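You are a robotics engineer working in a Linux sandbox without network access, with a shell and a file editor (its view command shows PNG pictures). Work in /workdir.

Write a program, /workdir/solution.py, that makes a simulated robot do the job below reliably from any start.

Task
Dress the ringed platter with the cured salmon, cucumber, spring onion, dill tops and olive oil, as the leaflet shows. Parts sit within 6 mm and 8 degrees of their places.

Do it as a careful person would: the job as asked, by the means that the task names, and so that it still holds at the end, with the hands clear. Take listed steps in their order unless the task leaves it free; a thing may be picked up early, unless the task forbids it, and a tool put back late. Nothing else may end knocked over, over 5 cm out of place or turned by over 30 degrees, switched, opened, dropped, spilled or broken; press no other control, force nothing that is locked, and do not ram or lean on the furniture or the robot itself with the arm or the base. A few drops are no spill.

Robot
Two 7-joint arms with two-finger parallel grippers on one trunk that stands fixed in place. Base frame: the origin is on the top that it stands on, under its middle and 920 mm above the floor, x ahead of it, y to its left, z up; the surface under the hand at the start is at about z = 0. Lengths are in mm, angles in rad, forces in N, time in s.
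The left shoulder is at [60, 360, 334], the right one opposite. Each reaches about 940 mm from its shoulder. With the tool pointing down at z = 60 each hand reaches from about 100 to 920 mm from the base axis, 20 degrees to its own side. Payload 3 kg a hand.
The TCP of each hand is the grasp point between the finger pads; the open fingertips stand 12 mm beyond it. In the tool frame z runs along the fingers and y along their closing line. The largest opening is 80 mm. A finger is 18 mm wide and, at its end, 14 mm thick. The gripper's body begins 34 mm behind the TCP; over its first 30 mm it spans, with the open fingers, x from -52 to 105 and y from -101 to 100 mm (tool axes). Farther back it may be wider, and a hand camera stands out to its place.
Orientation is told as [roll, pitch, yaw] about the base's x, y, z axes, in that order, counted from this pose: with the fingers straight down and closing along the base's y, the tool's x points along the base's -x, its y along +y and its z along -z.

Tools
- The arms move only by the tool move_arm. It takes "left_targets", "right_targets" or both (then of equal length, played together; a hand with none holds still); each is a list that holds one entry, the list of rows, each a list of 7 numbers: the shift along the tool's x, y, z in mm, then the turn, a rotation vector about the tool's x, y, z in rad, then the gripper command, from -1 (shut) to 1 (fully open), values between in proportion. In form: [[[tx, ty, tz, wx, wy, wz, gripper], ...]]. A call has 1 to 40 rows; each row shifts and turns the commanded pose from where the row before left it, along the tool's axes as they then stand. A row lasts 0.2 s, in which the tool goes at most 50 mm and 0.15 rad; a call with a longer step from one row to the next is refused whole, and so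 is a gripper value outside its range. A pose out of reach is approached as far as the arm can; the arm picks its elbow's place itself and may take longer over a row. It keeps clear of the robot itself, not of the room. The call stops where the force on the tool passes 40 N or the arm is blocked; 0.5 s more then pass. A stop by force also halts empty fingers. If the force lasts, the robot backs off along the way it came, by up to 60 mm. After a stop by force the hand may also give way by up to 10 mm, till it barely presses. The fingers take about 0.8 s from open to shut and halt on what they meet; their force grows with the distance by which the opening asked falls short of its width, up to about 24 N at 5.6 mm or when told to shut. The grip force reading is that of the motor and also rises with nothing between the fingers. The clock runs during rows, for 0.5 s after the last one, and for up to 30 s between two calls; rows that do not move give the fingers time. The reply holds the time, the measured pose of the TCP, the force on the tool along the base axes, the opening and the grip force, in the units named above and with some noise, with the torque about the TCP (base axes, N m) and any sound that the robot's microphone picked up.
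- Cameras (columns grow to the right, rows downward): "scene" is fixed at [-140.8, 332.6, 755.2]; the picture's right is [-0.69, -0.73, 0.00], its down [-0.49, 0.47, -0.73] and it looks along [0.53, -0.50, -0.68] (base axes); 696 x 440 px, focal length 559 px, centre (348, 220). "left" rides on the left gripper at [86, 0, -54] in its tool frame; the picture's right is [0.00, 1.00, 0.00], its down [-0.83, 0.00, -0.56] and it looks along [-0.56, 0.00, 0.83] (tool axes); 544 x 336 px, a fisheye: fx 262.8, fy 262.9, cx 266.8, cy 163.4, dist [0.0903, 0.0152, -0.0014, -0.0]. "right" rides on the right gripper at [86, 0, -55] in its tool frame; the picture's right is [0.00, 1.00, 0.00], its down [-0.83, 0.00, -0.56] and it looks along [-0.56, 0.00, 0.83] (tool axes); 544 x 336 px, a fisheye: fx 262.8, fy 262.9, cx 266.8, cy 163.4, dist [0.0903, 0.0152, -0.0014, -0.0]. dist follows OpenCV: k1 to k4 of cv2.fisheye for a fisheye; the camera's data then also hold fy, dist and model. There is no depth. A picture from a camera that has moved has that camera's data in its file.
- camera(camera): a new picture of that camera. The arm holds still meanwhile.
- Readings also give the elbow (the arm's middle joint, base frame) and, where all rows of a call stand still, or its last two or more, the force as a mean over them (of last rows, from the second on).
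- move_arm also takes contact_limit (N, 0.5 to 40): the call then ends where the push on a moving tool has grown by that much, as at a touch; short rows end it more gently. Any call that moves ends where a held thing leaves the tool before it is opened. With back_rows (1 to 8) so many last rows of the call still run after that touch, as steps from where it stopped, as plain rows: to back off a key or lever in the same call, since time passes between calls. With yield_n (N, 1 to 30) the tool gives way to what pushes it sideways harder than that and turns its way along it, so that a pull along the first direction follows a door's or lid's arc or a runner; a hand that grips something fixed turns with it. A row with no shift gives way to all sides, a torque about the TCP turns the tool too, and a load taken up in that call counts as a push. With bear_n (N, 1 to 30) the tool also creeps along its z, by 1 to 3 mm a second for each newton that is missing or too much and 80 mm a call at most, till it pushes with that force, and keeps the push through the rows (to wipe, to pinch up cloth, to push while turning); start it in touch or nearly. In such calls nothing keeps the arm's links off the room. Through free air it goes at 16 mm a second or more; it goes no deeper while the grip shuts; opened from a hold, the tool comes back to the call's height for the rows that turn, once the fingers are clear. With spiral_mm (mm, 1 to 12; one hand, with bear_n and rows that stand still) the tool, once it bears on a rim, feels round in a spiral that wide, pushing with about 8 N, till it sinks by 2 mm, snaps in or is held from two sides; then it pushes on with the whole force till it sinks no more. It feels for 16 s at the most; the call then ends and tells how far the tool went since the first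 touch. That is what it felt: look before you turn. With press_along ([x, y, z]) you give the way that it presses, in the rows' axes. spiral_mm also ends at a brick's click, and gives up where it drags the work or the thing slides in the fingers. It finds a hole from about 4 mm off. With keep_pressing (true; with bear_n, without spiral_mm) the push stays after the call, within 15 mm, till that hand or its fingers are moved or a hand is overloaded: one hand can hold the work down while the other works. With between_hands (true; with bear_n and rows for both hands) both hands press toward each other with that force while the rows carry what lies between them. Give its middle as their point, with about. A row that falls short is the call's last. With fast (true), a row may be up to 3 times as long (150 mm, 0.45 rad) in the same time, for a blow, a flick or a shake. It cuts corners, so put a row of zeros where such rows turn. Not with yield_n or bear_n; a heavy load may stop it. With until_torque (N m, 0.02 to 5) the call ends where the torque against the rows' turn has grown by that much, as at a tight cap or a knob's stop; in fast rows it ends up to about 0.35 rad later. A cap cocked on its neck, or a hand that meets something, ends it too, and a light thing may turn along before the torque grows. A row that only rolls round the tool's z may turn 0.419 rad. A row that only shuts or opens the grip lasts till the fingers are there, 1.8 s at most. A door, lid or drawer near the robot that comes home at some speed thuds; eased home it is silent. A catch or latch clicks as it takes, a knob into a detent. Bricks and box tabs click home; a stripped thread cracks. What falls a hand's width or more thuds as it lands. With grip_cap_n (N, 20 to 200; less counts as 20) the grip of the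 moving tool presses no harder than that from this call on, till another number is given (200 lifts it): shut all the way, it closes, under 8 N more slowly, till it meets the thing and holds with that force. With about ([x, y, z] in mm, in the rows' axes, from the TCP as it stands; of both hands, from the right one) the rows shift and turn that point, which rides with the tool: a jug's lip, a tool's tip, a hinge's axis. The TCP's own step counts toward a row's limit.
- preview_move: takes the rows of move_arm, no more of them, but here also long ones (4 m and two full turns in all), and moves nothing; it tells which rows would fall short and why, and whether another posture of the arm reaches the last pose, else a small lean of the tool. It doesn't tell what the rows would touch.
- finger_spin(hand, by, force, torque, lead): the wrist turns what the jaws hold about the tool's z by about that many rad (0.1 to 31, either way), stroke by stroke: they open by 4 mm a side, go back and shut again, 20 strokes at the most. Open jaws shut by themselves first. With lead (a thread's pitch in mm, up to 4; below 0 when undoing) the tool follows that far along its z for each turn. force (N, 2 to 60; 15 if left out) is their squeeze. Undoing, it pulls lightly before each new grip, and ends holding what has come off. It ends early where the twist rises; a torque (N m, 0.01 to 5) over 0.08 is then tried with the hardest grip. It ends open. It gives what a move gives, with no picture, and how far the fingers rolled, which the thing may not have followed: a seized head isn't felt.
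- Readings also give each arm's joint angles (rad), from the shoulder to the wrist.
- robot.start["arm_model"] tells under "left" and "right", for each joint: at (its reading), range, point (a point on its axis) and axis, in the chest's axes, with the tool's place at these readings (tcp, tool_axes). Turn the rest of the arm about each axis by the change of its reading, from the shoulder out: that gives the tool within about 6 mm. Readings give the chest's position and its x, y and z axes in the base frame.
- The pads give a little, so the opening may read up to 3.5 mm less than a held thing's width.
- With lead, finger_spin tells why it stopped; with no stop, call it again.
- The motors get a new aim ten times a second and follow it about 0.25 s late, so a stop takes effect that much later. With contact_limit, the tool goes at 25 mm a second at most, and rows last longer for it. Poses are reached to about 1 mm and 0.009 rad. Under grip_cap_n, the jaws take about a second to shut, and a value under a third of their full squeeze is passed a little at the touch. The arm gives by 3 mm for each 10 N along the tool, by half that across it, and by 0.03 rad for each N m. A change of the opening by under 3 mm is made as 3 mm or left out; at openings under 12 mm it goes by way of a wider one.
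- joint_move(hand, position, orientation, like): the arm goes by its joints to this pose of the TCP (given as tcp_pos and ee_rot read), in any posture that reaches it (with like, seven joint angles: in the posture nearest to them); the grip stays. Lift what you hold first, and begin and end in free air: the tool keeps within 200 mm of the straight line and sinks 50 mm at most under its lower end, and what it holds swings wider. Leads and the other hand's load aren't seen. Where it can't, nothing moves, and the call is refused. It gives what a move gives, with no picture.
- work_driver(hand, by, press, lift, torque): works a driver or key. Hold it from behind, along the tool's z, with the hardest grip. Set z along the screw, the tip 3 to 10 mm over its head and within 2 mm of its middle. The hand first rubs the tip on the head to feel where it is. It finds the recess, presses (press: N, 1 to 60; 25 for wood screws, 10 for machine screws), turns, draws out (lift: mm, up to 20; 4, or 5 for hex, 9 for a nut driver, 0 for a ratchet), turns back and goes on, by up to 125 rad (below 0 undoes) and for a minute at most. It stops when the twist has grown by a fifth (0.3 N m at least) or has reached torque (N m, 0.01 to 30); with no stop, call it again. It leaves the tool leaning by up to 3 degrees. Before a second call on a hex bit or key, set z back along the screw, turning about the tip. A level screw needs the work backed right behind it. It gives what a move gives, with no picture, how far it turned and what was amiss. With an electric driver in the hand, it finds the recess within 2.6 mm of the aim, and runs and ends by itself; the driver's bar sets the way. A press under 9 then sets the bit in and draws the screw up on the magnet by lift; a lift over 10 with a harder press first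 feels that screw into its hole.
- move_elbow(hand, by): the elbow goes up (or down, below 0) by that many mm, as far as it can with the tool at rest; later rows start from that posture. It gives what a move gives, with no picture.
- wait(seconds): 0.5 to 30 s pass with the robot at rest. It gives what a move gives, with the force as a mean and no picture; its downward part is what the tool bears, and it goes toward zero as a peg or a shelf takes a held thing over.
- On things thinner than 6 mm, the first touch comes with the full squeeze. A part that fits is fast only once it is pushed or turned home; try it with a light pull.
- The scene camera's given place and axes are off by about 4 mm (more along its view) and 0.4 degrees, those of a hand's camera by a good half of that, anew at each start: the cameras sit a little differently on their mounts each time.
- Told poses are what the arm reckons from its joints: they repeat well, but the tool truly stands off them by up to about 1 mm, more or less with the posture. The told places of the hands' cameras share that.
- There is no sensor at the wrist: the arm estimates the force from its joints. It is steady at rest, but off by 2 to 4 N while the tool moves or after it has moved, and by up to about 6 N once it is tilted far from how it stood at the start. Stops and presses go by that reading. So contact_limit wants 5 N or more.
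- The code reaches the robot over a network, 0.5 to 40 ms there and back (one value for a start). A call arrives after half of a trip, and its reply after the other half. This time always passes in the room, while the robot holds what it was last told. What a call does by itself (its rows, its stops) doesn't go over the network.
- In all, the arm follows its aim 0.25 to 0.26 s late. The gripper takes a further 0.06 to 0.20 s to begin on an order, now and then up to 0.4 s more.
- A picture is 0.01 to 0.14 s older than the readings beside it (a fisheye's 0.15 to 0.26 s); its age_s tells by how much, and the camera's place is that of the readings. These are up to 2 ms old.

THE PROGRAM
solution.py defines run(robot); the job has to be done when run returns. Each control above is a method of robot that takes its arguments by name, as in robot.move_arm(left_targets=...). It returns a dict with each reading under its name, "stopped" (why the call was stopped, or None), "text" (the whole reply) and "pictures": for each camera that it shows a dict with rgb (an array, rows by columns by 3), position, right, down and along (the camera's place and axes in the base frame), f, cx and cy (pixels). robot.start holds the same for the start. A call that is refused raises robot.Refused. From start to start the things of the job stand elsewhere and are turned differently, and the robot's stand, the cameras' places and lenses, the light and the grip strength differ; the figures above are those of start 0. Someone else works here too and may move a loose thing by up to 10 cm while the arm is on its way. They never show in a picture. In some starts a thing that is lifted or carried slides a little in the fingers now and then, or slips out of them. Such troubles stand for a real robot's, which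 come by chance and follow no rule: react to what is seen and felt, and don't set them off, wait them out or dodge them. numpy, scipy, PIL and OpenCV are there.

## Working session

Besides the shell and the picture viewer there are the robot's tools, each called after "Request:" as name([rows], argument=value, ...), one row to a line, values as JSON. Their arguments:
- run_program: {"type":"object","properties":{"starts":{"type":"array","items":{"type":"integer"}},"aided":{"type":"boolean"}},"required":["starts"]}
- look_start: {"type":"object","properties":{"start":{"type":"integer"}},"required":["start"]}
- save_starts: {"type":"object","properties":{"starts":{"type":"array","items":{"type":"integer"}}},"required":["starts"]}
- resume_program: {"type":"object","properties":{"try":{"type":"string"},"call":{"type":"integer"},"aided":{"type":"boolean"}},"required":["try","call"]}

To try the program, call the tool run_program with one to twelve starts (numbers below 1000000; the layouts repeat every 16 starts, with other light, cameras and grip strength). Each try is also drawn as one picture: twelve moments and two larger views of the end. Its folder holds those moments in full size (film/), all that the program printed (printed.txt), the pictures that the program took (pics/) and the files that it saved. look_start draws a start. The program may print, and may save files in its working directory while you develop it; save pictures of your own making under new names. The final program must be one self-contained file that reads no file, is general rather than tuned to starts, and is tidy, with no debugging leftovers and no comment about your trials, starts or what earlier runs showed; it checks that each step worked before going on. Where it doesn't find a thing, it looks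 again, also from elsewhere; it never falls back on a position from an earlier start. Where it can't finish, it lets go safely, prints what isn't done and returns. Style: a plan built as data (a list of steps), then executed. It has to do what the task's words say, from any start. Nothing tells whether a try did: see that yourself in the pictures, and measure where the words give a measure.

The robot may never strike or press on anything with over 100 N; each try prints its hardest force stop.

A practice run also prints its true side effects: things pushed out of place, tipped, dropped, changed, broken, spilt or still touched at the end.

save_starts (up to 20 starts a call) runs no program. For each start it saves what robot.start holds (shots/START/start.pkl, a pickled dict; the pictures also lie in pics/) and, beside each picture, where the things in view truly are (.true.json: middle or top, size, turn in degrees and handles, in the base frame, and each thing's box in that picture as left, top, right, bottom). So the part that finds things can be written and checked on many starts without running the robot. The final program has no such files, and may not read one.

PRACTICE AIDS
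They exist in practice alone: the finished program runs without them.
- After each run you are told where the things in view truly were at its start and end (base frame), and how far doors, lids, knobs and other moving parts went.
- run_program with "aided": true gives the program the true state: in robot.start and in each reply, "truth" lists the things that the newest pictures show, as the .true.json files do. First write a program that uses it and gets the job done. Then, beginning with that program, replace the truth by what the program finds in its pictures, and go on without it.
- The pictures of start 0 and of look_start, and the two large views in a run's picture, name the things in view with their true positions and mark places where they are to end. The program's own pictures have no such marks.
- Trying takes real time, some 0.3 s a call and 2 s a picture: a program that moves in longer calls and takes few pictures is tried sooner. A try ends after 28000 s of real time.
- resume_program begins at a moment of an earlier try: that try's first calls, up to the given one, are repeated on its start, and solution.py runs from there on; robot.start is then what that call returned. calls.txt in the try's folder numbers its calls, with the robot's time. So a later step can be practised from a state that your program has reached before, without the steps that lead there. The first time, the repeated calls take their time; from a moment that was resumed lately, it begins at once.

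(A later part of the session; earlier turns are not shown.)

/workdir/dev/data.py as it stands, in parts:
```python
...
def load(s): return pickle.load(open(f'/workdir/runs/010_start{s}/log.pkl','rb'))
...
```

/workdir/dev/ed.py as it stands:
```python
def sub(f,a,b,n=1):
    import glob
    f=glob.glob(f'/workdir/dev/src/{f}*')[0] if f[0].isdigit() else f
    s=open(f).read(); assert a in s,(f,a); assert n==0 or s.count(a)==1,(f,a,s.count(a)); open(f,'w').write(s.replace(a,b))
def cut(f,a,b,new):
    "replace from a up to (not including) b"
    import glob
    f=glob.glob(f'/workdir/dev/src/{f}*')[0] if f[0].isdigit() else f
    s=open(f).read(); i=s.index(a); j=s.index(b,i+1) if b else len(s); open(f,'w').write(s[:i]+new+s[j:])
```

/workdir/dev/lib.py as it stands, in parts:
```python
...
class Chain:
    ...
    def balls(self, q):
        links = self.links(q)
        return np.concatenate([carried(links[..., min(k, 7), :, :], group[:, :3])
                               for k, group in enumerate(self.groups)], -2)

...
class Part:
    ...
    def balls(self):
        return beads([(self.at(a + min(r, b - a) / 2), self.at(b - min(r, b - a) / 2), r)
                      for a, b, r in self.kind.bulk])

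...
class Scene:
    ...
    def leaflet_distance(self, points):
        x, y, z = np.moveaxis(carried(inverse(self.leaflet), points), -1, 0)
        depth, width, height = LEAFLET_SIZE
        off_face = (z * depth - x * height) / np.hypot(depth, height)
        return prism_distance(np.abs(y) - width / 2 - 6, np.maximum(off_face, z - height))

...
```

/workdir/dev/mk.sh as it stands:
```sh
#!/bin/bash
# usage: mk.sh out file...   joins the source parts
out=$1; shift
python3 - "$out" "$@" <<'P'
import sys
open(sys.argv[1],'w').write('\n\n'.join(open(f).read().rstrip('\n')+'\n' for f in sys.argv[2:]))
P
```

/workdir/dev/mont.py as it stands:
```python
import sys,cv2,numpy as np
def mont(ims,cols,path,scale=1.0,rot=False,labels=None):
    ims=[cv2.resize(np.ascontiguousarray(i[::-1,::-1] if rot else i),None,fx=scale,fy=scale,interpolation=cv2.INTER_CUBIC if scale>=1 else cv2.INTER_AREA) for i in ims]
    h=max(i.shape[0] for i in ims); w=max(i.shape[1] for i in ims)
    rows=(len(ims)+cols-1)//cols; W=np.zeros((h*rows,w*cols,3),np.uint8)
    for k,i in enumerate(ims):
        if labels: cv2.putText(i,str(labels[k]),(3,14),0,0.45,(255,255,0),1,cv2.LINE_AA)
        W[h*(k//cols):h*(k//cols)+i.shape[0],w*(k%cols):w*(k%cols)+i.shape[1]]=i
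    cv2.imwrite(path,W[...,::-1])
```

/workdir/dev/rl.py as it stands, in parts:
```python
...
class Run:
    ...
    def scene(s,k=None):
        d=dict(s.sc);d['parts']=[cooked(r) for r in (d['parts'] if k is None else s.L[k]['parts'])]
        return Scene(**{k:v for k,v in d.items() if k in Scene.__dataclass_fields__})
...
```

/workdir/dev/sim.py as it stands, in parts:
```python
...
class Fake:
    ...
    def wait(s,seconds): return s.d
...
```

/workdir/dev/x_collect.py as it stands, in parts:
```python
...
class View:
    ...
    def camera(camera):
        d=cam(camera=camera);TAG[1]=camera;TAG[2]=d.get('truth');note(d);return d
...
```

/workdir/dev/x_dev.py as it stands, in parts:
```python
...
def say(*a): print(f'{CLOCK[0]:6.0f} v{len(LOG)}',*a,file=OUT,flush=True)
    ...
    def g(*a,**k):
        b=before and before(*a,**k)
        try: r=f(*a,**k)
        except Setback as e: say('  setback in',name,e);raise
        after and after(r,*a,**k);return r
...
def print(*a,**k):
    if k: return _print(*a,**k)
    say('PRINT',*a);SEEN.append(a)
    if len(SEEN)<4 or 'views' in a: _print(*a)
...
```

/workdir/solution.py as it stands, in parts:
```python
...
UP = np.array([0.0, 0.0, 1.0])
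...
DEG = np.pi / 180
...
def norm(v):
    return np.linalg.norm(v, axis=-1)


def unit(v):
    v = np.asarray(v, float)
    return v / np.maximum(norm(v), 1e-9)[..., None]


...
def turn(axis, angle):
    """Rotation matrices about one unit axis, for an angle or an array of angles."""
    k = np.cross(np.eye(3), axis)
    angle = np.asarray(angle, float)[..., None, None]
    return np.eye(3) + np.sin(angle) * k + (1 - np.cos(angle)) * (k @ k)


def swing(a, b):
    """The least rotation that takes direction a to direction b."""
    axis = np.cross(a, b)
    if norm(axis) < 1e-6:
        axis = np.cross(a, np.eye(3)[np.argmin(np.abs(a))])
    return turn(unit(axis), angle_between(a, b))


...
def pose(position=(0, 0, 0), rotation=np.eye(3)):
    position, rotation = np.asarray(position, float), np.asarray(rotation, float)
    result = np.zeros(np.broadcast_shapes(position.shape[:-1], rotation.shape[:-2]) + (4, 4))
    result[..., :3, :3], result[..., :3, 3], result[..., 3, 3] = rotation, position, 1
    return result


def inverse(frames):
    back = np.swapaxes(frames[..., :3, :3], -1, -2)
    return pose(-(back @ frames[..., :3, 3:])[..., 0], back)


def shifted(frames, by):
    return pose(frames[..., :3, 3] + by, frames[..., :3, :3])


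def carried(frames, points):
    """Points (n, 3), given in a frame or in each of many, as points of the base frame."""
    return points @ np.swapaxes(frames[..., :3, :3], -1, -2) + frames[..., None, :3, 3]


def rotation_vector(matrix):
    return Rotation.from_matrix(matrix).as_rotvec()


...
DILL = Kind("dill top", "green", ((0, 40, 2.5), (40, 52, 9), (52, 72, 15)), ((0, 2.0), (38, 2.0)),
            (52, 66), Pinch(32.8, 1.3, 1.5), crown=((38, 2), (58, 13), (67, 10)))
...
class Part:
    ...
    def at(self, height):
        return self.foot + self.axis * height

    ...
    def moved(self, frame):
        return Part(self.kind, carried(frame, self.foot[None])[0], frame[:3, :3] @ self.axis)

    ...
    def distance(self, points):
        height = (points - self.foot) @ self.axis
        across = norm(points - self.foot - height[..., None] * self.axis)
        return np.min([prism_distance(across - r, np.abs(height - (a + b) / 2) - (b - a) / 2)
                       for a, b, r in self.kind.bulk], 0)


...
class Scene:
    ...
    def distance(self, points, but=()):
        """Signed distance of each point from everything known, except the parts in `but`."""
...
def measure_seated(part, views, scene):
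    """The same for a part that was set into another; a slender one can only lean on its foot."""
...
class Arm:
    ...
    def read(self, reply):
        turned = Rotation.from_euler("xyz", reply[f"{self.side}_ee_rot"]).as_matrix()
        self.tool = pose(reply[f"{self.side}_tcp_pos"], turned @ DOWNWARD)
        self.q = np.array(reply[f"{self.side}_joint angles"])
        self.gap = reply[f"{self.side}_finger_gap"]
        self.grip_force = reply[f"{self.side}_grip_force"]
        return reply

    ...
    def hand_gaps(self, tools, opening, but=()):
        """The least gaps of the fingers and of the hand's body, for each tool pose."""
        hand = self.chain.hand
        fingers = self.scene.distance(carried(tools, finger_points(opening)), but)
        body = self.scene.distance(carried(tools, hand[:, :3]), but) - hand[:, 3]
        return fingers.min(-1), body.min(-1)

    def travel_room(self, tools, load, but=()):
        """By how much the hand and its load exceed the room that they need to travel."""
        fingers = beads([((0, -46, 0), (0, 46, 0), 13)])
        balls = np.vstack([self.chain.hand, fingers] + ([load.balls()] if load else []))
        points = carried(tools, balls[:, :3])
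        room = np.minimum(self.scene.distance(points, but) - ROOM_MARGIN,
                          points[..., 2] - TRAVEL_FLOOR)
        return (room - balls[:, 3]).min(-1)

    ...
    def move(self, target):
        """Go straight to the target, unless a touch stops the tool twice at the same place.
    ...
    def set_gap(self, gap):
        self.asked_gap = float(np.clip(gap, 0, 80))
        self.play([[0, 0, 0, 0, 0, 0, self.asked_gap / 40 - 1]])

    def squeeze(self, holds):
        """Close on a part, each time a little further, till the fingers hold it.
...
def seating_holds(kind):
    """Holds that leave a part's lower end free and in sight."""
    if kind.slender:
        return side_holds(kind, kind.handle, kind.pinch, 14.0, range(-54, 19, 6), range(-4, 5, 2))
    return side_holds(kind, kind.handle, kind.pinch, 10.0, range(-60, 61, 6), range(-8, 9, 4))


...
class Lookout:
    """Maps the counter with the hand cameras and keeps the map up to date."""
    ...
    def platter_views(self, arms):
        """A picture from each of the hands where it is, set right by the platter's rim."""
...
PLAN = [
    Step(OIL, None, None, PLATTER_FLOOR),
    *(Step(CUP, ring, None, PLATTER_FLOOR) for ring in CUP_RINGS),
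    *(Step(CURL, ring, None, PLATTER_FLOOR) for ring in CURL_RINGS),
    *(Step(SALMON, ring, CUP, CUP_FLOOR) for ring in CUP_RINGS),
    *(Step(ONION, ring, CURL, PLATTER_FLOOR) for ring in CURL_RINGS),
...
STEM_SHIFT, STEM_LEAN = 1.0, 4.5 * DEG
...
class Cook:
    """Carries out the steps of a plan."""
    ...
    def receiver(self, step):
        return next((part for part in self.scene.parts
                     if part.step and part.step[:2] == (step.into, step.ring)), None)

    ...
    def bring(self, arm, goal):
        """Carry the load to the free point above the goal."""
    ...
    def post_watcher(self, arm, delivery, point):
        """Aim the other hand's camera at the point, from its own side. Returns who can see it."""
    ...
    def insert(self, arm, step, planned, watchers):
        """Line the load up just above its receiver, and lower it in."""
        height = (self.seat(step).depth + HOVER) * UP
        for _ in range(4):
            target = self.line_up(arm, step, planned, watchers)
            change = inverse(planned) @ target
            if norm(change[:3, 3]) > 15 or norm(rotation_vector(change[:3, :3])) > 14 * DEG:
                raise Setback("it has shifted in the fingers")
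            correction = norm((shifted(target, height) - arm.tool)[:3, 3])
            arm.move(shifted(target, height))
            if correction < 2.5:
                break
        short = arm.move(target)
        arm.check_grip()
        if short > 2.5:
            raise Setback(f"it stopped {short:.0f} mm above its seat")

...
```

```bash
cd /workdir/runs; for d in 030_start*; do echo $d; grep EXP $d/dev.txt | sed -E 's/ +/ /g; s/^.*EXP//; s/\[ /[/g'; done
```

```text
030_start1
 -1 -3 1.5 | T3 y-150 c[-6.2 1.9] z54 s[-0.9 1.2] | T4 y-150 c[-7.1 2.4] z54 s[-0.9 1.2]
 0 0 0 | T1 y-150 c[-3.5 2.7] z54 s[-0.9 1.2] | T7 y-150 c[-6.7 1.1] z54 s[-0.9 1.2]
 fail it has slipped out of the fingers
030_start10
 -2 -2 1.5 | T5 y-151 c[-6.2 2.3] z53 s[-1.1 0.7] | T6 y-151 c[-6.2 2.3] z54 s[-1.1 0.7]
 -1 -3 1.5 | T8 y-152 c[-7. 3.] z53 s[-1.1 0.7] | T8 y-152 c[-7. 3.] z53 s[-1.1 0.7]
 fail the fingers found nothing to hold
030_start13
 -2 -2 0 | T5 y-151 c[-6.2 1.3] z54 s[-0.2 0.2] | T7 y-151 c[-5.6 0. ] z54 s[0.1 1.1]
 -2 -2 1.5 | T5 y-152 c[-6.2 1.3] z54 s[-0.2 0.2] | T5 y-152 c[-6.2 1.3] z54 s[-0.2 0.2]
 0 0 0 | T1 y-152 c[-2.7 2.2] z54 s[-0.2 0.2] | T9 y-152 c[-5.6 0. ] z53 s[-0.2 0.2]
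 fail it stopped 6 mm above its seat
030_start16
 0 0 0 | T0 y-151 c[-1.5 1.9] z55 s[0.5 0.9] | T3 y-150 c[-2.5 -1.1] z54 s[0.5 0.9]
 -3 -3 0 | T8 y-152 c[-5.5 0.9] z54 s[0.5 0.9] | T9 y-153 c[-5.5 0.9] z53 s[0.5 0.9]
 -2 -2 0 | T6 y-154 c[-4.5 1.9] z54 s[0.5 0.9] | T8 y-154 c[-4.5 0.9] z54 s[0.5 0.9]
 fail it has slipped out of the fingers
030_start19
 -2 -2 0 | T6 y-152 c[-6.4 1.4] z54 s[-1.5 -0.2] | T9 y-152 c[-7.2 1.9] z53 s[-1.5 -0.2]
 fail it has slipped out of the fingers
030_start3
 0 0 0 | T1 y-150 c[-1.9 0.5] z54 s[0.4 0.4] | T5 y-150 c[-4.6 -0.2] z54 s[0.4 0.4]
 -1 -3 1.5 | T3 y-150 c[-4.1 0.6] z54 s[0.4 0.4] | T9 y-150 c[-6.3 0.8] z53 s[0.4 0.4]
 -1 -3 0 | T4 y-150 c[-4.6 -0.2] z54 s[-0.1 -0.5] | T7 y-150 c[-6.3 0.8] z53 s[-0.1 -0.5]
 -3 -3 0 | T3 y-138 c[-6.8 -0.1] z54 s[-1. -0.] | T3 y-138 c[-6.8 -0.1] z54 s[-1. -0.]
 -2 -2 0 | T6 y-129 c[-7.7 0.4] z53 s[-1. -0.] | T9 y-129 c[-7.7 0.4] z53 s[-1. -0.]
 fail it has slipped out of the fingers
030_start30
 -3 -3 0 | T5 y-151 c[-7.4 1.4] z54 s[-1. -0.5] | T5 y-151 c[-7.4 1.4] z54 s[-1. -0.5]
 -2 -2 1.5 | T3 y-151 c[-6.4 1.6] z54 s[-1.9 -0.7] | T6 y-151 c[-7. -0.6] z54 s[-1.9 -0.7]
 -1 -3 0 | T3 y-152 c[-5.4 1.7] z54 s[-1.9 -0.7] | T9 y-152 c[-7.2 0.4] z53 s[-1.9 -0.7]
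 fail it has slipped out of the fingers
030_start5
 -2 -2 1.5 | T3 y-151 c[-4.9 1.6] z54 s[-0.2 -0.2] | T9 y-151 c[-6.1 0.8] z53 s[-0.2 -0.2]
 -1 -3 1.5 | T3 y-152 c[-4.1 0.5] z54 s[0. 0.8] | T9 y-151 c[-6.1 0.8] z53 s[0. 0.8]
 fail it has slipped out of the fingers
```

```bash
cd /workdir/dev; cat > x_dill.py <<'E'
def EXTRA(env):
    rb=env['robot'];rng=np.random.default_rng(int(abs(rb.start['left_tcp_pos'][0]*1000+rb.start['pictures']['left']['f']*1e4))%100000)
    PLAN[:]=[s for s in PLAN if s.ring==0]
    old=Cook.deliver
    def tr(arm,foot,side):
        arm.robot.camera(camera=arm.other.side)
        T=[t for t in TR[0] if norm((np.array(t['centre'])-foot)[:2])<20]
        d=[t for t in T if 'dill' in t['name']];s=[t for t in T if 'salmon' in t['name']]
        if not d: return '?'
        F=np.array([side,np.cross(UP,side)])
        return f"T{d[0]['tilt']} y{(d[0]['yaw']-np.degrees(np.arctan2(side[1],side[0]))+180)%360-180:.0f} c{F@(d[0]['centre']-foot)} z{d[0]['centre'][2]:.0f}"+(f" s{F@(s[0]['centre']-foot)}{s[0]['tilt']}" if s else '')
    def deliver(self,arm,step):
        if step.kind is not DILL: return old(self,arm,step)
        global STEM_SHIFT,STEM_LEAN
        STEM_SHIFT=STEM_LEAN=0
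        seat=self.seat(step);delivery=self.bring(arm,seat);load0=arm.load
        watchers=self.post_watcher(arm,delivery,seat.foot+(seat.depth+10)*UP)
        side=unit(delivery.tool[:3,0]*[1,1,0])
        S=[('pin',1.2,4.5,-100),('pin',1.2,4.5,80),('pin',2,3.5,-100),('pin',2,3.5,80),('drag',2.5,3,-90),('drag',2.5,3,90)]*3
        S=S[2*rng.integers(3):][:14]
        for how,shift,lean,d in S:
            way=turn(UP,d*DEG)@side
            try:
                rec=self.receiver(step);V=self.lookout.platter_views(watchers);measure_seated(rec,V,replace(self.scene,parts=self.scene.parts+[arm.load.moved(arm.tool)]))
                self.insert(arm,step,delivery.tool,watchers);home=arm.tool
                def tip(t,a):
                    f=arm.load.moved(t).foot;return pose(f,swing(UP,UP+a*DEG*way))@pose(-f)@t
                if how=='pin':
                    t=shifted(home,shift*way);arm.move(t);t=shifted(t,-2*UP);arm.move(t);arm.move(tip(t,lean))
                else:
                    t=tip(home,lean);arm.move(t);t=shifted(t,shift*way);arm.move(t);arm.move(shifted(t,-2*UP))
                a=tr(arm,seat.foot,side);arm.set_gap(60);arm.robot.wait(seconds=5);b=tr(arm,seat.foot,side)
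                say('EXP',how,shift,lean,d,'|',a,'|',b)
                arm.move(shifted(home,arm.load.moved(home).at(58)-load0.moved(home).at(58)-0.7*UP));arm.load=load0
                arm.squeeze(seating_holds(DILL));arm.move(shifted(arm.tool,37*UP))
            except Setback as e: say('EXP fail',e);break
        self.attempts[step]=99;arm.load=None;Cook.step_back=lambda s:0;Lookout.look_over_platter=lambda s:0
    Cook.deliver=deliver
E
./mk.sh ../solution.py src/*.py x_dev.py x_dill.py
```

```text
(no output)
```

Request:
run_program(starts=[1,5,10,19], aided=true)

```text
start 1: the program ran to its end; ended at 383 s after 286 calls; force stops 0; side effects: bites dill2 is still touched; picture: runs/031_start1/film.png
truly, at the start (base frame, mm): ringed platter middle [350.0, -120.0, 7.0], turned -90.0 degrees; cucumber cup middle [175.0, -95.0, 13.0], turned -100.0 degrees; salmon roll middle [248.0, -438.0, 15.0], turned 76.0 degrees; dill top middle [548.0, 189.0, 6.0], turned 168.0 degrees; cucumber ribbon curl middle [273.0, 159.0, 22.0], turned -90.0 degrees; spring onion brush middle [495.0, 138.0, 37.0], turned -90.0 degrees; cucumber cup middle [190.0, 149.0, 21.0], turned -101.0 degrees; salmon roll middle [203.0, -200.0, 15.0], turned -179.0 degrees; dill top middle [393.0, 139.0, 6.0], turned 6.0 degrees; cucumber ribbon curl middle [337.0, 94.0, 14.0], turned -174.0 degrees; spring onion brush middle [495.0, 74.0, 37.0], turned -90.0 degrees; cucumber cup middle [420.0, 41.0, 13.0], turned -56.0 degrees; salmon roll middle [242.0, -323.0, 23.0], turned -83.0 degrees; dill top middle [512.0, -203.0, 6.0], turned -102.0 degrees; cucumber ribbon curl middle [378.0, -281.0, 22.0], turned 80.0 degrees; spring onion brush middle [495.0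, 10.0, 37.0], turned -90.0 degrees
truly, at the end (base frame, mm): ringed platter middle [350.0, -120.0, 7.0], turned -90.0 degrees; cucumber cup middle [175.0, -95.0, 13.0], turned -100.0 degrees; salmon roll middle [248.0, -438.0, 15.0], turned 76.0 degrees; dill top middle [548.0, 189.0, 6.0], turned 168.0 degrees; spring onion brush middle [495.0, 138.0, 37.0], turned -90.0 degrees; cucumber cup middle [190.0, 149.0, 21.0], turned -101.0 degrees; salmon roll middle [417.0, -116.0, 33.0], turned -147.0 degrees; dill top middle [393.0, 139.0, 6.0], turned 6.0 degrees; cucumber ribbon curl middle [337.0, 94.0, 14.0], turned -174.0 degrees; spring onion brush middle [495.0, 74.0, 37.0], turned -90.0 degrees; cucumber cup middle [417.0, -117.0, 22.0], turned -58.0 degrees; salmon roll middle [242.0, -323.0, 23.0], turned -83.0 degrees; dill top middle [414.0, -115.0, 85.0], turned -122.0 degrees; cucumber ribbon curl middle [378.0, -281.0, 22.0], turned 80.0 degrees; spring onion brush middle [495.0, 10.0, 37.0], turned -90.0 degrees; olive oil dish middle [447.0, -310.0, 14.0], turned 7.0 degrees
Not done: the dill top on ring 1
64 views 386 s

start 5: the program ran to its end; ended at 336 s after 247 calls; force stops 0; side effects: bites dill2 is still touched; bites leaflet is still touched; picture: runs/031_start5/film.png
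truly, at the start (base frame, mm): ringed platter middle [350.0, -120.0, 7.0], turned -90.0 degrees; cucumber cup middle [364.0, 144.0, 13.0], turned 175.0 degrees; salmon roll middle [179.0, -99.0, 15.0], turned 8.0 degrees; dill top middle [428.0, 149.0, 6.0], turned -105.0 degrees; cucumber ribbon curl middle [409.0, 71.0, 14.0], turned 41.0 degrees; spring onion brush middle [495.0, 138.0, 37.0], turned -90.0 degrees; cucumber cup middle [191.0, 129.0, 21.0], turned 127.0 degrees; salmon roll middle [176.0, -186.0, 15.0], turned -40.0 degrees; dill top middle [591.0, 118.0, 6.0], turned 120.0 degrees; cucumber ribbon curl middle [273.0, 95.0, 22.0], turned -20.0 degrees; spring onion brush middle [495.0, 74.0, 37.0], turned -90.0 degrees; cucumber cup middle [212.0, 31.0, 21.0], turned -40.0 degrees; salmon roll middle [514.0, -209.0, 15.0], turned 169.0 degrees; dill top middle [443.0, -309.0, 6.0], turned -94.0 degrees; cucumber ribbon curl middle [273.0, 31.0, 22.0], turned 50.0 degrees; spring onion brush middle [495.0, 10.0, 37.0], turned -90.0 degrees
truly, at the end (base frame, mm): ringed platter middle [350.0, -120.0, 7.0], turned -90.0 degrees; cucumber cup middle [364.0, 144.0, 13.0], turned 175.0 degrees; salmon roll middle [179.0, -99.0, 15.0], turned 8.0 degrees; dill top middle [428.0, 149.0, 6.0], turned -105.0 degrees; cucumber ribbon curl middle [409.0, 71.0, 14.0], turned 41.0 degrees; spring onion brush middle [495.0, 138.0, 37.0], turned -90.0 degrees; cucumber cup middle [191.0, 129.0, 21.0], turned 127.0 degrees; salmon roll middle [176.0, -186.0, 15.0], turned -40.0 degrees; dill top middle [591.0, 118.0, 6.0], turned 120.0 degrees; cucumber ribbon curl middle [273.0, 95.0, 22.0], turned -20.0 degrees; spring onion brush middle [495.0, 74.0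, 37.0], turned -90.0 degrees; cucumber cup middle [418.0, -121.0, 22.0], turned -75.0 degrees; salmon roll middle [420.0, -122.0, 33.0], turned -151.0 degrees; dill top middle [418.0, -121.0, 58.0], turned -142.0 degrees; cucumber ribbon curl middle [273.0, 31.0, 22.0], turned 50.0 degrees; spring onion brush middle [495.0, 10.0, 37.0], turned -90.0 degrees
Not done: the dill top on ring 1
58 views 363 s

start 10: the program ran to its end; ended at 337 s after 240 calls; force stops 0; side effects: none; picture: runs/031_start10/film.png
truly, at the start (base frame, mm): ringed platter middle [350.0, -120.0, 7.0], turned -90.0 degrees; cucumber cup middle [269.0, 145.0, 21.0], turned 144.0 degrees; salmon roll middle [500.0, -215.0, 15.0], turned -93.0 degrees; dill top middle [624.0, 143.0, 6.0], turned -67.0 degrees; cucumber ribbon curl middle [348.0, 132.0, 14.0], turned 114.0 degrees; spring onion brush middle [506.0, 143.0, 37.0], turned -88.0 degrees; salmon roll middle [354.0, -317.0, 23.0], turned 174.0 degrees; dill top middle [418.0, 125.0, 6.0], turned 13.0 degrees; cucumber ribbon curl middle [516.0, -99.0, 14.0], turned 142.0 degrees; spring onion brush middle [509.0, 79.0, 37.0], turned -88.0 degrees; salmon roll middle [490.0, -288.0, 15.0], turned -11.0 degrees; dill top middle [403.0, 64.0, 6.0], turned -83.0 degrees; cucumber ribbon curl middle [271.0, 55.0, 22.0], turned 34.0 degrees; spring onion brush middle [511.0, 15.0, 37.0], turned -88.0 degrees; olive oil dish middle [300.0, -395.0, 22.0], turned -122.0 degrees; leaflet middle [664.0, -140.0, 133.0], turned -90.0 degrees
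truly, at the end (base frame, mm): ringed platter middle [350.0, -120.0, 7.0], turned -90.0 degrees; cucumber cup middle [269.0, 145.0, 21.0], turned 144.0 degrees; salmon roll middle [419.0, -121.0, 33.0], turned -83.0 degrees; dill top middle [624.0, 143.0, 6.0], turned -67.0 degrees; cucumber ribbon curl middle [348.0, 132.0, 14.0], turned 114.0 degrees; spring onion brush middle [506.0, 143.0, 37.0], turned -88.0 degrees; cucumber cup middle [168.0, 8.0, 18.0], turned 116.0 degrees; salmon roll middle [354.0, -317.0, 23.0], turned 174.0 degrees; dill top middle [418.0, 125.0, 6.0], turned 13.0 degrees; cucumber ribbon curl middle [516.0, -99.0, 14.0], turned 142.0 degrees; spring onion brush middle [509.0, 79.0, 37.0], turned -88.0 degrees; cucumber cup middle [418.0, -120.0, 22.0], turned 58.0 degrees; salmon roll middle [490.0, -288.0, 15.0], turned -11.0 degrees; dill top middle [414.0, -124.0, 53.0], turned -112.0 degrees; cucumber ribbon curl middle [271.0, 55.0, 22.0], turned 34.0 degrees; spring onion brush middle [511.0, 15.0, 37.0], turned -88.0 degrees
the dill top on ring 1: the right arm stopped (right hand): the held thing left the tool; the commanded pose is now the measured one
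Not done: the dill top on ring 1
54 views 349 s

start 19: the program ran to its end; ended at 398 s after 309 calls; force stops 0; side effects: bites dill2 is still touched; picture: runs/031_start19/film.png
truly, at the start (base frame, mm): ringed platter middle [346.0, -125.0, 7.0], turned -90.0 degrees; cucumber cup middle [424.0, 61.0, 13.0], turned 153.0 degrees; salmon roll middle [481.0, -317.0, 15.0], turned -171.0 degrees; dill top middle [588.0, 167.0, 6.0], turned -166.0 degrees; cucumber ribbon curl middle [432.0, 153.0, 14.0], turned -95.0 degrees; spring onion brush middle [495.0, 138.0, 37.0], turned -90.0 degrees; cucumber cup middle [212.0, 95.0, 21.0], turned -65.0 degrees; salmon roll middle [235.0, -407.0, 23.0], turned 20.0 degrees; dill top middle [359.0, 98.0, 6.0], turned -152.0 degrees; cucumber ribbon curl middle [313.0, 158.0, 19.0], turned -178.0 degrees; spring onion brush middle [495.0, 74.0, 37.0], turned -90.0 degrees; cucumber cup middle [212.0, 31.0, 21.0], turned -40.0 degrees; salmon roll middle [316.0, -367.0, 23.0], turned -130.0 degrees; dill top middle [356.0, 30.0, 6.0], turned -147.0 degrees; cucumber ribbon curl middle [175.0, -90.0, 14.0], turned -85.0 degrees; spring onion brush middle [495.0, 10.0, 37.0], turned -90.0 degrees
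truly, at the end (base frame, mm): ringed platter middle [346.0, -125.0, 7.0], turned -90.0 degrees; cucumber cup middle [414.0, -126.0, 22.0], turned 172.0 degrees; salmon roll middle [414.0, -127.0, 33.0], turned -130.0 degrees; dill top middle [588.0, 167.0, 6.0], turned -166.0 degrees; cucumber ribbon curl middle [432.0, 153.0, 14.0], turned -95.0 degrees; spring onion brush middle [495.0, 138.0, 37.0], turned -90.0 degrees; cucumber cup middle [212.0, 95.0, 21.0], turned -65.0 degrees; salmon roll middle [235.0, -407.0, 23.0], turned 20.0 degrees; dill top middle [359.0, 98.0, 6.0], turned -152.0 degrees; cucumber ribbon curl middle [313.0, 158.0, 19.0], turned -178.0 degrees; spring onion brush middle [495.0, 74.0, 37.0], turned -90.0 degrees; cucumber cup middle [212.0, 31.0, 21.0], turned -40.0 degrees; salmon roll middle [316.0, -367.0, 23.0], turned -130.0 degrees; dill top middle [408.0, -129.0, 91.0], turned -119.0 degrees; cucumber ribbon curl middle [175.0, -90.0, 14.0], turned -85.0 degrees; spring onion brush middle [495.0, 10.0, 37.0], turned -90.0 degrees
Not done: the dill top on ring 1
68 views 411 s
```

```bash
cd /workdir/runs; for d in 031_start*; do echo $d; grep EXP $d/dev.txt | sed -E 's/ +/ /g; s/^.*EXP//; s/\[ /[/g'; done
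```

```text
031_start1
 pin 2 3.5 -100 | T5 y-150 c[-3. -1.1] z54 s[0.2 0.4]0 | T6 y-150 c[-3.5 -2. ] z54 s[0.2 0.4]0
 pin 2 3.5 80 | T2 y-150 c[-1.9 8.6] z54 s[0.5 4.9]0 | T9 y-151 c[-5. 3.5] z54 s[0.5 4.9]0
 fail it has shifted in the fingers
031_start10
 pin 2 3.5 -100 | T5 y-151 c[-2.9 -0.6] z54 s[-0.7 -1.1]0 | T9 y-152 c[-4.8 -2.9] z54 s[-0.7 -1.1]0
 fail it has slipped out of the fingers
031_start19
 drag 2.5 3 -90 | T5 y-151 c[-4.9 -3.3] z54 s[-0.7 -2.3]0 | T6 y-151 c[-4.9 -3.3] z54 s[-0.7 -2.3]0
 drag 2.5 3 90 | T0 y-150 c[-4.1 2. ] z54 s[-1.1 -0.9]0 | T9 y-151 c[-6.9 -1. ] z53 s[-1.1 -0.9]0
 pin 1.2 4.5 -100 | T6 y-150 c[-4.9 -3.3] z53 s[-1.6 -1.8]0 | T8 y-150 c[-6.2 -3.7] z53 s[-1.6 -1.8]0
 fail it has shifted in the fingers
031_start5
 drag 2.5 3 -90 | T4 y-151 c[-0.4 -3.2] z54 s[0. -1.2]2 | T9 y-151 c[-6.1 -1.1] z53 s[0. -1.2]0
 fail it stopped 4 mm above its seat
```

```bash
cd /workdir/dev; cat > /tmp/t.py <<'E'
from rl import *
import sim
r=Run('031_start5');e=r.L[-1];sc=r.scene()
rb=sim.Fake(5);c=Cook(rb,PLAN);cols=c.scene.columns;vars(c.scene).update(vars(sc));c.scene.columns=cols
print(sc.leaflet)
for k in range(len(r.L)-12,len(r.L),2):
  for a in c.arms:
    q=r.L[k]['arms'][a.side]['q'];B=a.chain.balls(q);g=sc.leaflet_distance(B)-a.chain.radii
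    print(k,a.side,r.L[k]['arms'][a.side]['tool'][:3,3],g.min().round(1),a.chain.owner[g.argmin()],B[g.argmin()],end=' | ')
  print()
E
OMP_NUM_THREADS=1 PYTHONPATH=. python3 /tmp/t.py; ls ../runs/031_start5/film | tail -3; tail -5 ../runs/031_start5/dev.txt | cut -c1-150
```

```text
09_250s.png
10_294s.png
11_336s.png
   336 v58   STOP move_arm row 2 (right hand): the arm was blocked (hand on something outsi
   336 v58 move short [1.2 0.9 4. ] F 6.2
   336 v58 EXP fail it stopped 4 mm above its seat
   336 v58 PRINT Not done: the dill top on ring 1
   336 v58 PRINT 58 views 363 sTraceback (most recent call last):
  File "/tmp/t.py", line 1, in <module>
    from rl import *
  File "/workdir/dev/rl.py", line 2, in <module>
    import pickle,glob,numpy as np,cv2,lib
ModuleNotFoundError: No module named 'cv2'
```

View /workdir/runs/031_start5/film.png

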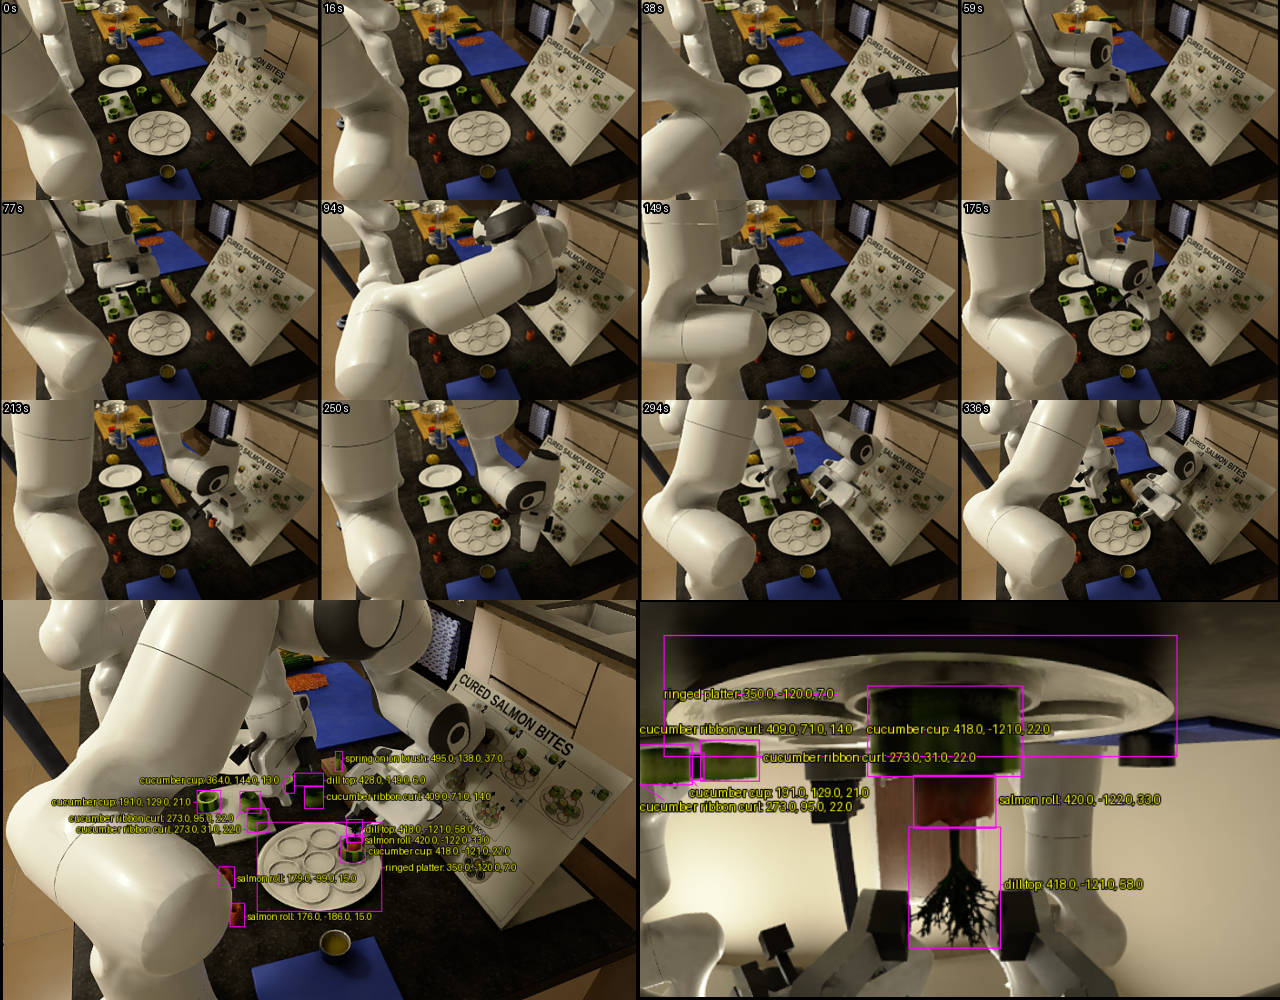

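```bash
cd /workdir/dev; cat src/20_chain.py | sed -n 30,150p; grep -n "^def " src/10_geom.py; OMP_NUM_THREADS=1 PYTHONPATH=.:$PYTHONPATH python3 /tmp/t.py
```

```text
MAST = beads([((-85, 0, 0), (-95, 0, 1000), 48), ((-60, 0, 120), (40, 0, 120), 52),
              ((0, 0, 0), (0, 0, 60), 60)])


def finger_points(gap):
    """Points that fill the two fingers, in the tool frame."""
    points = FINGER + [0, gap / 2, 0]
    return np.vstack([points, points * [1, -1, 1]])


class Chain:
    """Kinematics and bulk of one arm. Methods take many postures or poses at once."""

    def __init__(self, model, chest):
        self.low, self.high = np.array(model["range"]).T
        self.axes, self.points = unit(model["axis"]), np.array(model["point"]) + chest
        self.rest = np.array(model["at"])
        axes = Rotation.from_matrix(np.array(model["tool_axes"]).T).as_matrix()
        links = self.links(STRETCHED)
        self.axes = (links[:7, :3, :3] @ self.axes[..., None])[..., 0].round()
        self.points = carried(links[:7], self.points[:, None])[:, 0]
        self.tool = links[7] @ pose(np.array(model["tcp"]) + chest, axes)
        self.rest = STRETCHED
        self.signs = self.axes.sum(1)
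        self.shoulder = self.points[0]
        mirror = np.array([1, -np.sign(self.shoulder[1]), 1, 1])
        groups = [beads(group) * mirror + [*self.shoulder, 0] for group in LINK_CAPSULES]
        self.hand = beads(HAND_CAPSULES) * mirror
        fingers = [((0, -26, 2), (0, 26, 2), 13), ((0, -40, -20), (0, 40, -20), 14)]
        hand = beads(HAND_CAPSULES + fingers) * mirror
        groups.append(np.c_[carried(self.tool, hand[:, :3]), hand[:, 3]])
        self.groups = groups
        self.owner = np.concatenate([[k] * len(group) for k, group in enumerate(groups)])
        self.radii = np.concatenate(groups)[:, 3]

    def joint(self, k, angle):
        rotation = turn(self.axes[k], angle - self.rest[k])
        return pose(self.points[k] - rotation @ self.points[k], rotation)

    def links(self, q):
        frames = [np.broadcast_to(np.eye(4), q.shape[:-1] + (4, 4))]
        for k in range(7):
            frames.append(frames[-1] @ self.joint(k, q[..., k]))
        return np.stack(frames, -3)

    def tool_pose(self, q):
        return self.links(q)[..., 7, :, :] @ self.tool

    def balls(self, q):
        links = self.links(q)
        return np.concatenate([carried(links[..., min(k, 7), :, :], group[:, :3])
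                               for k, group in enumerate(self.groups)], -2)

    def leeway(self, q):
        """How far the joint nearest to an end of its range is from it."""
        return np.minimum(q - self.low, self.high - q).min(-1)

    def own_gap(self, balls):
        """The least gap between links of this arm that can meet."""
        gaps = []
        for near, far in ((self.owner <= 2, self.owner >= 5), (self.owner == 5, self.owner == 8)):
            gaps.append(ball_gap(balls[..., near, :], self.radii[near],
                                 balls[..., far, :], self.radii[far]))
        return np.minimum(gaps[0], gaps[1] + 15)

    def postures(self, targets):
        """All postures that reach each target, for a range of the last joint's angle.

        Returns the postures and, for each, the number of its target.
        """
        shoulder, elbow, wrist = self.shoulder, self.points[3], self.points[4]
        q7 = np.linspace(self.low[6] + 0.1, self.high[6] - 0.1, 72)
        link6 = targets[:, None] @ inverse(self.tool) @ inverse(self.joint(6, q7))
        seen = carried(inverse(link6), shoulder[None])[..., 0, :] - wrist
        upper, lower = shoulder - elbow, wrist - elbow
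        cosine = (upper @ upper + lower @ lower - norm(seen) ** 2) / (2 * norm(upper) * norm(lower))
        q4 = 2 * np.pi - angle_between(upper, lower) - np.arccos(np.clip(cosine, -1, 1))
        wanted = carried(self.joint(3, -q4), shoulder[None])[..., 0, :] - wrist
        ratio = wanted[..., 2] / np.maximum(np.hypot(seen[..., 0], seen[..., 2]), 1e-9)
        reached = (np.abs(cosine) < 0.985) & (np.abs(ratio) < 1)
        found = []
        for bend in (-1, 1):
            a6 = bend * np.arccos(np.clip(ratio, -1, 1)) - np.arctan2(seen[..., 0], seen[..., 2])
            r6 = turn(self.axes[5], a6)
            bent = (r6 @ seen[..., None])[..., 0]
            a5 = np.arctan2(wanted[..., 1], wanted[..., 0]) - np.arctan2(bent[..., 1], bent[..., 0])
            r = link6[..., :3, :3] @ np.swapaxes(turn(self.axes[3], q4) @ turn(UP, a5) @ r6, -1, -2)
            for way in (-1, 1):
                found.append(np.stack([
                    self.signs[0] * np.arctan2(way * r[..., 1, 2], way * r[..., 0, 2]),
                    way * np.arccos(np.clip(r[..., 2, 2], -1, 1)),
                    self.signs[2] * np.arctan2(way * r[..., 2, 1], -way * r[..., 2, 0]),
                    q4, self.signs[4] * a5, a6 + np.pi, q7 + 0 * q4], -1))
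        middle = (self.low + self.high) / 2
        q = (np.stack(found, 2) - middle + np.pi) % (2 * np.pi) - np.pi + middle
        valid = reached[..., None] & (self.leeway(q) > 0.04)
        return q[valid], np.nonzero(valid)[0]

    def follow(self, q, shift, steps):
        """The postures on a straight move of the tool, by the least motion of the joints.

        Returns them as (n, steps + 1, 7), and whether each move stays within reach.
        """
        start = self.tool_pose(q)
        track, good = [q], np.ones(len(q), bool)
        for k in range(1, steps + 1):
            aim = shifted(start, shift * k / steps)
            for _ in range(3):
                links = self.links(q)
                tool = links[:, 7] @ self.tool
                axes = (links[:, :7, :3, :3] @ self.axes[..., None])[..., 0]
                arms = tool[:, None, :3, 3] - carried(links[:, :7], self.points[:, None])[:, :, 0]
                columns = np.concatenate([np.cross(axes, arms) / 1000, axes], -1)
                twist = np.cross(tool[:, :3, :3], aim[:, :3, :3], axis=1).sum(-1) / 2
                error = np.concatenate([(aim - tool)[:, :3, 3] / 1000, twist], -1)
                square = np.swapaxes(columns, 1, 2) @ columns + 1e-5 * np.eye(6)
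                q = q + (columns @ np.linalg.solve(square, error[..., None]))[..., 0]
            rate = np.abs(q - track[-1]).max(-1) * steps / np.maximum(norm(shift), 1)
            good &= (norm(error) < 1e-3) & (self.leeway(q) > 0.04) & (rate < 0.014)
            track.append(q)
        return np.stack(track, 1), good
4:def norm(v):
8:def unit(v):
13:def angle_between(a, b):
17:def heading(angle):
22:def circle(radius, height, count):
26:def turn(axis, angle):
33:def swing(a, b):
41:def attitude(yaw, lean):
46:def pose(position=(0, 0, 0), rotation=np.eye(3)):
53:def inverse(frames):
58:def shifted(frames, by):
62:def carried(frames, points):
67:def rotation_vector(matrix):
71:def rotation_matrix(vector):
75:def batches(values, size):
79:def beads(capsules):
88:def prism_distance(sideways, upward):
94:def rectangle_distance(points, sides):
99:def ball_gap(a, radii_a, b, radii_b):
[[   1.    -0.     0.   576. ]
 [   0.     1.     0.  -160.5]
 [   0.     0.     1.     0. ]
 [   0.     0.     0.     1. ]]
46 right [ 421.6 -120.6  134.4] 43.4 6 [616.7 -88.7 279.3] | 46 left [334.9 -48.3 150.1] 244.8 8 [372.6  21.1 203.7] | 
48 right [ 421.6 -120.6  134.4] 43.4 6 [616.7 -88.7 279.3] | 48 left [334.9 -48.3 150. ] 244.3 8 [373.   21.7 203.4] | 
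50 right [ 422.3 -119.5  119.2] 37.7 6 [615.8 -83.5 265.1] | 50 left [334.9 -48.3 150. ] 244.3 8 [373.   21.7 203.4] | 
52 right [ 421.9 -120.6  115.9] 35.8 6 [615.9 -84.7 261.1] | 52 left [334.9 -48.3 150. ] 244.3 8 [373.   21.7 203.4] | 
54 right [ 421.9 -120.6  115.9] 35.8 6 [615.9 -84.7 261.1] | 54 left [334.9 -48.3 150. ] 244.3 8 [373.   21.7 203.4] | 
56 right [ 429.  -120.7  117.4] 5.6 6 [638.  -80.4 238.3] | 56 left [334.9 -48.3 150. ] 244.3 8 [373.   21.7 203.4] | 
```

```bash
cd /workdir/dev; cat > /tmp/e.py <<'E'
from ed import *
sub('60','''    def travel_room(self''','''    def fits_at(self, tool):
        """Whether the wrist and the hand's body are clear in a tool pose near the present one."""
        wrist = (self.chain.owner >= 5) & (self.chain.owner <= 7)
        balls = carried(tool @ inverse(self.tool), self.chain.balls(self.q)[wrist])
        gaps = self.scene.distance(balls) - self.chain.radii[wrist]
        return min(gaps.min(), self.hand_gaps(tool, self.opening)[1]) > 0

    def travel_room(self''')
sub('85','''            if norm(change[:3, 3]) > 15 or norm(rotation_vector(change[:3, :3])) > 14 * DEG:
''','''            if (norm(change[:3, 3]) > 15 or norm(rotation_vector(change[:3, :3])) > 14 * DEG
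                    or not arm.fits_at(target)):
''')
s=open('x_dill.py').read()
i=s.index("        S=[(");j=s.index("            except Setback")
s=s[:i]+'''        S=[(3,1.5,-170),(3.7,.5,-170),(4.5,1,-170)]*5
        S=S[rng.integers(3):][:12]
        for shift,lean,d in S:
            way=turn(UP,d*DEG)@side
            try:
                rec=self.receiver(step);V=self.lookout.platter_views(watchers);measure_seated(rec,V,replace(self.scene,parts=self.scene.parts+[arm.load.moved(arm.tool)]))
                seat=self.seat(step);self.insert(arm,step,delivery.tool,watchers);home=arm.tool
                def tip(t,a):
                    f=arm.load.moved(t).foot;return pose(f,swing(UP,UP+a*DEG*way))@pose(-f)@t
                h=tr(arm,seat.foot,side)
                t=shifted(tip(home,lean),shift*way);arm.move(t);arm.move(shifted(t,-2*UP))
                a=tr(arm,seat.foot,side);arm.set_gap(60);arm.robot.wait(seconds=5);b=tr(arm,seat.foot,side)
                say('EXP',shift,lean,'|',h,'|',a,'|',b)
                Ta,Tb=int(a.split()[0][1:]),int(b.split()[0][1:])
                arm.move(shifted(t,way*.52*(Tb-Ta)-0.7*UP))
                arm.squeeze(seating_holds(DILL));arm.move(shifted(arm.tool,1.5*UP))
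                f=np.r_[seat.foot[:2]+2.5*way[:2],46];arm.move(pose(f,swing(UP,UP-Tb*DEG*way))@pose(-f)@arm.tool)
                arm.load=Part(DILL,np.r_[f[:2],19.5],UP).moved(inverse(arm.tool))
                arm.move(shifted(arm.tool,-6.5*way));arm.move(shifted(arm.tool,3*way));arm.move(shifted(arm.tool,37*UP))
'''+s[j:]
open('x_dill.py','w').write(s)
E
PYTHONPATH=. python3 /tmp/e.py; ./mk.sh ../solution.py src/*.py x_dev.py x_dill.py
```

```text
(no output)
```

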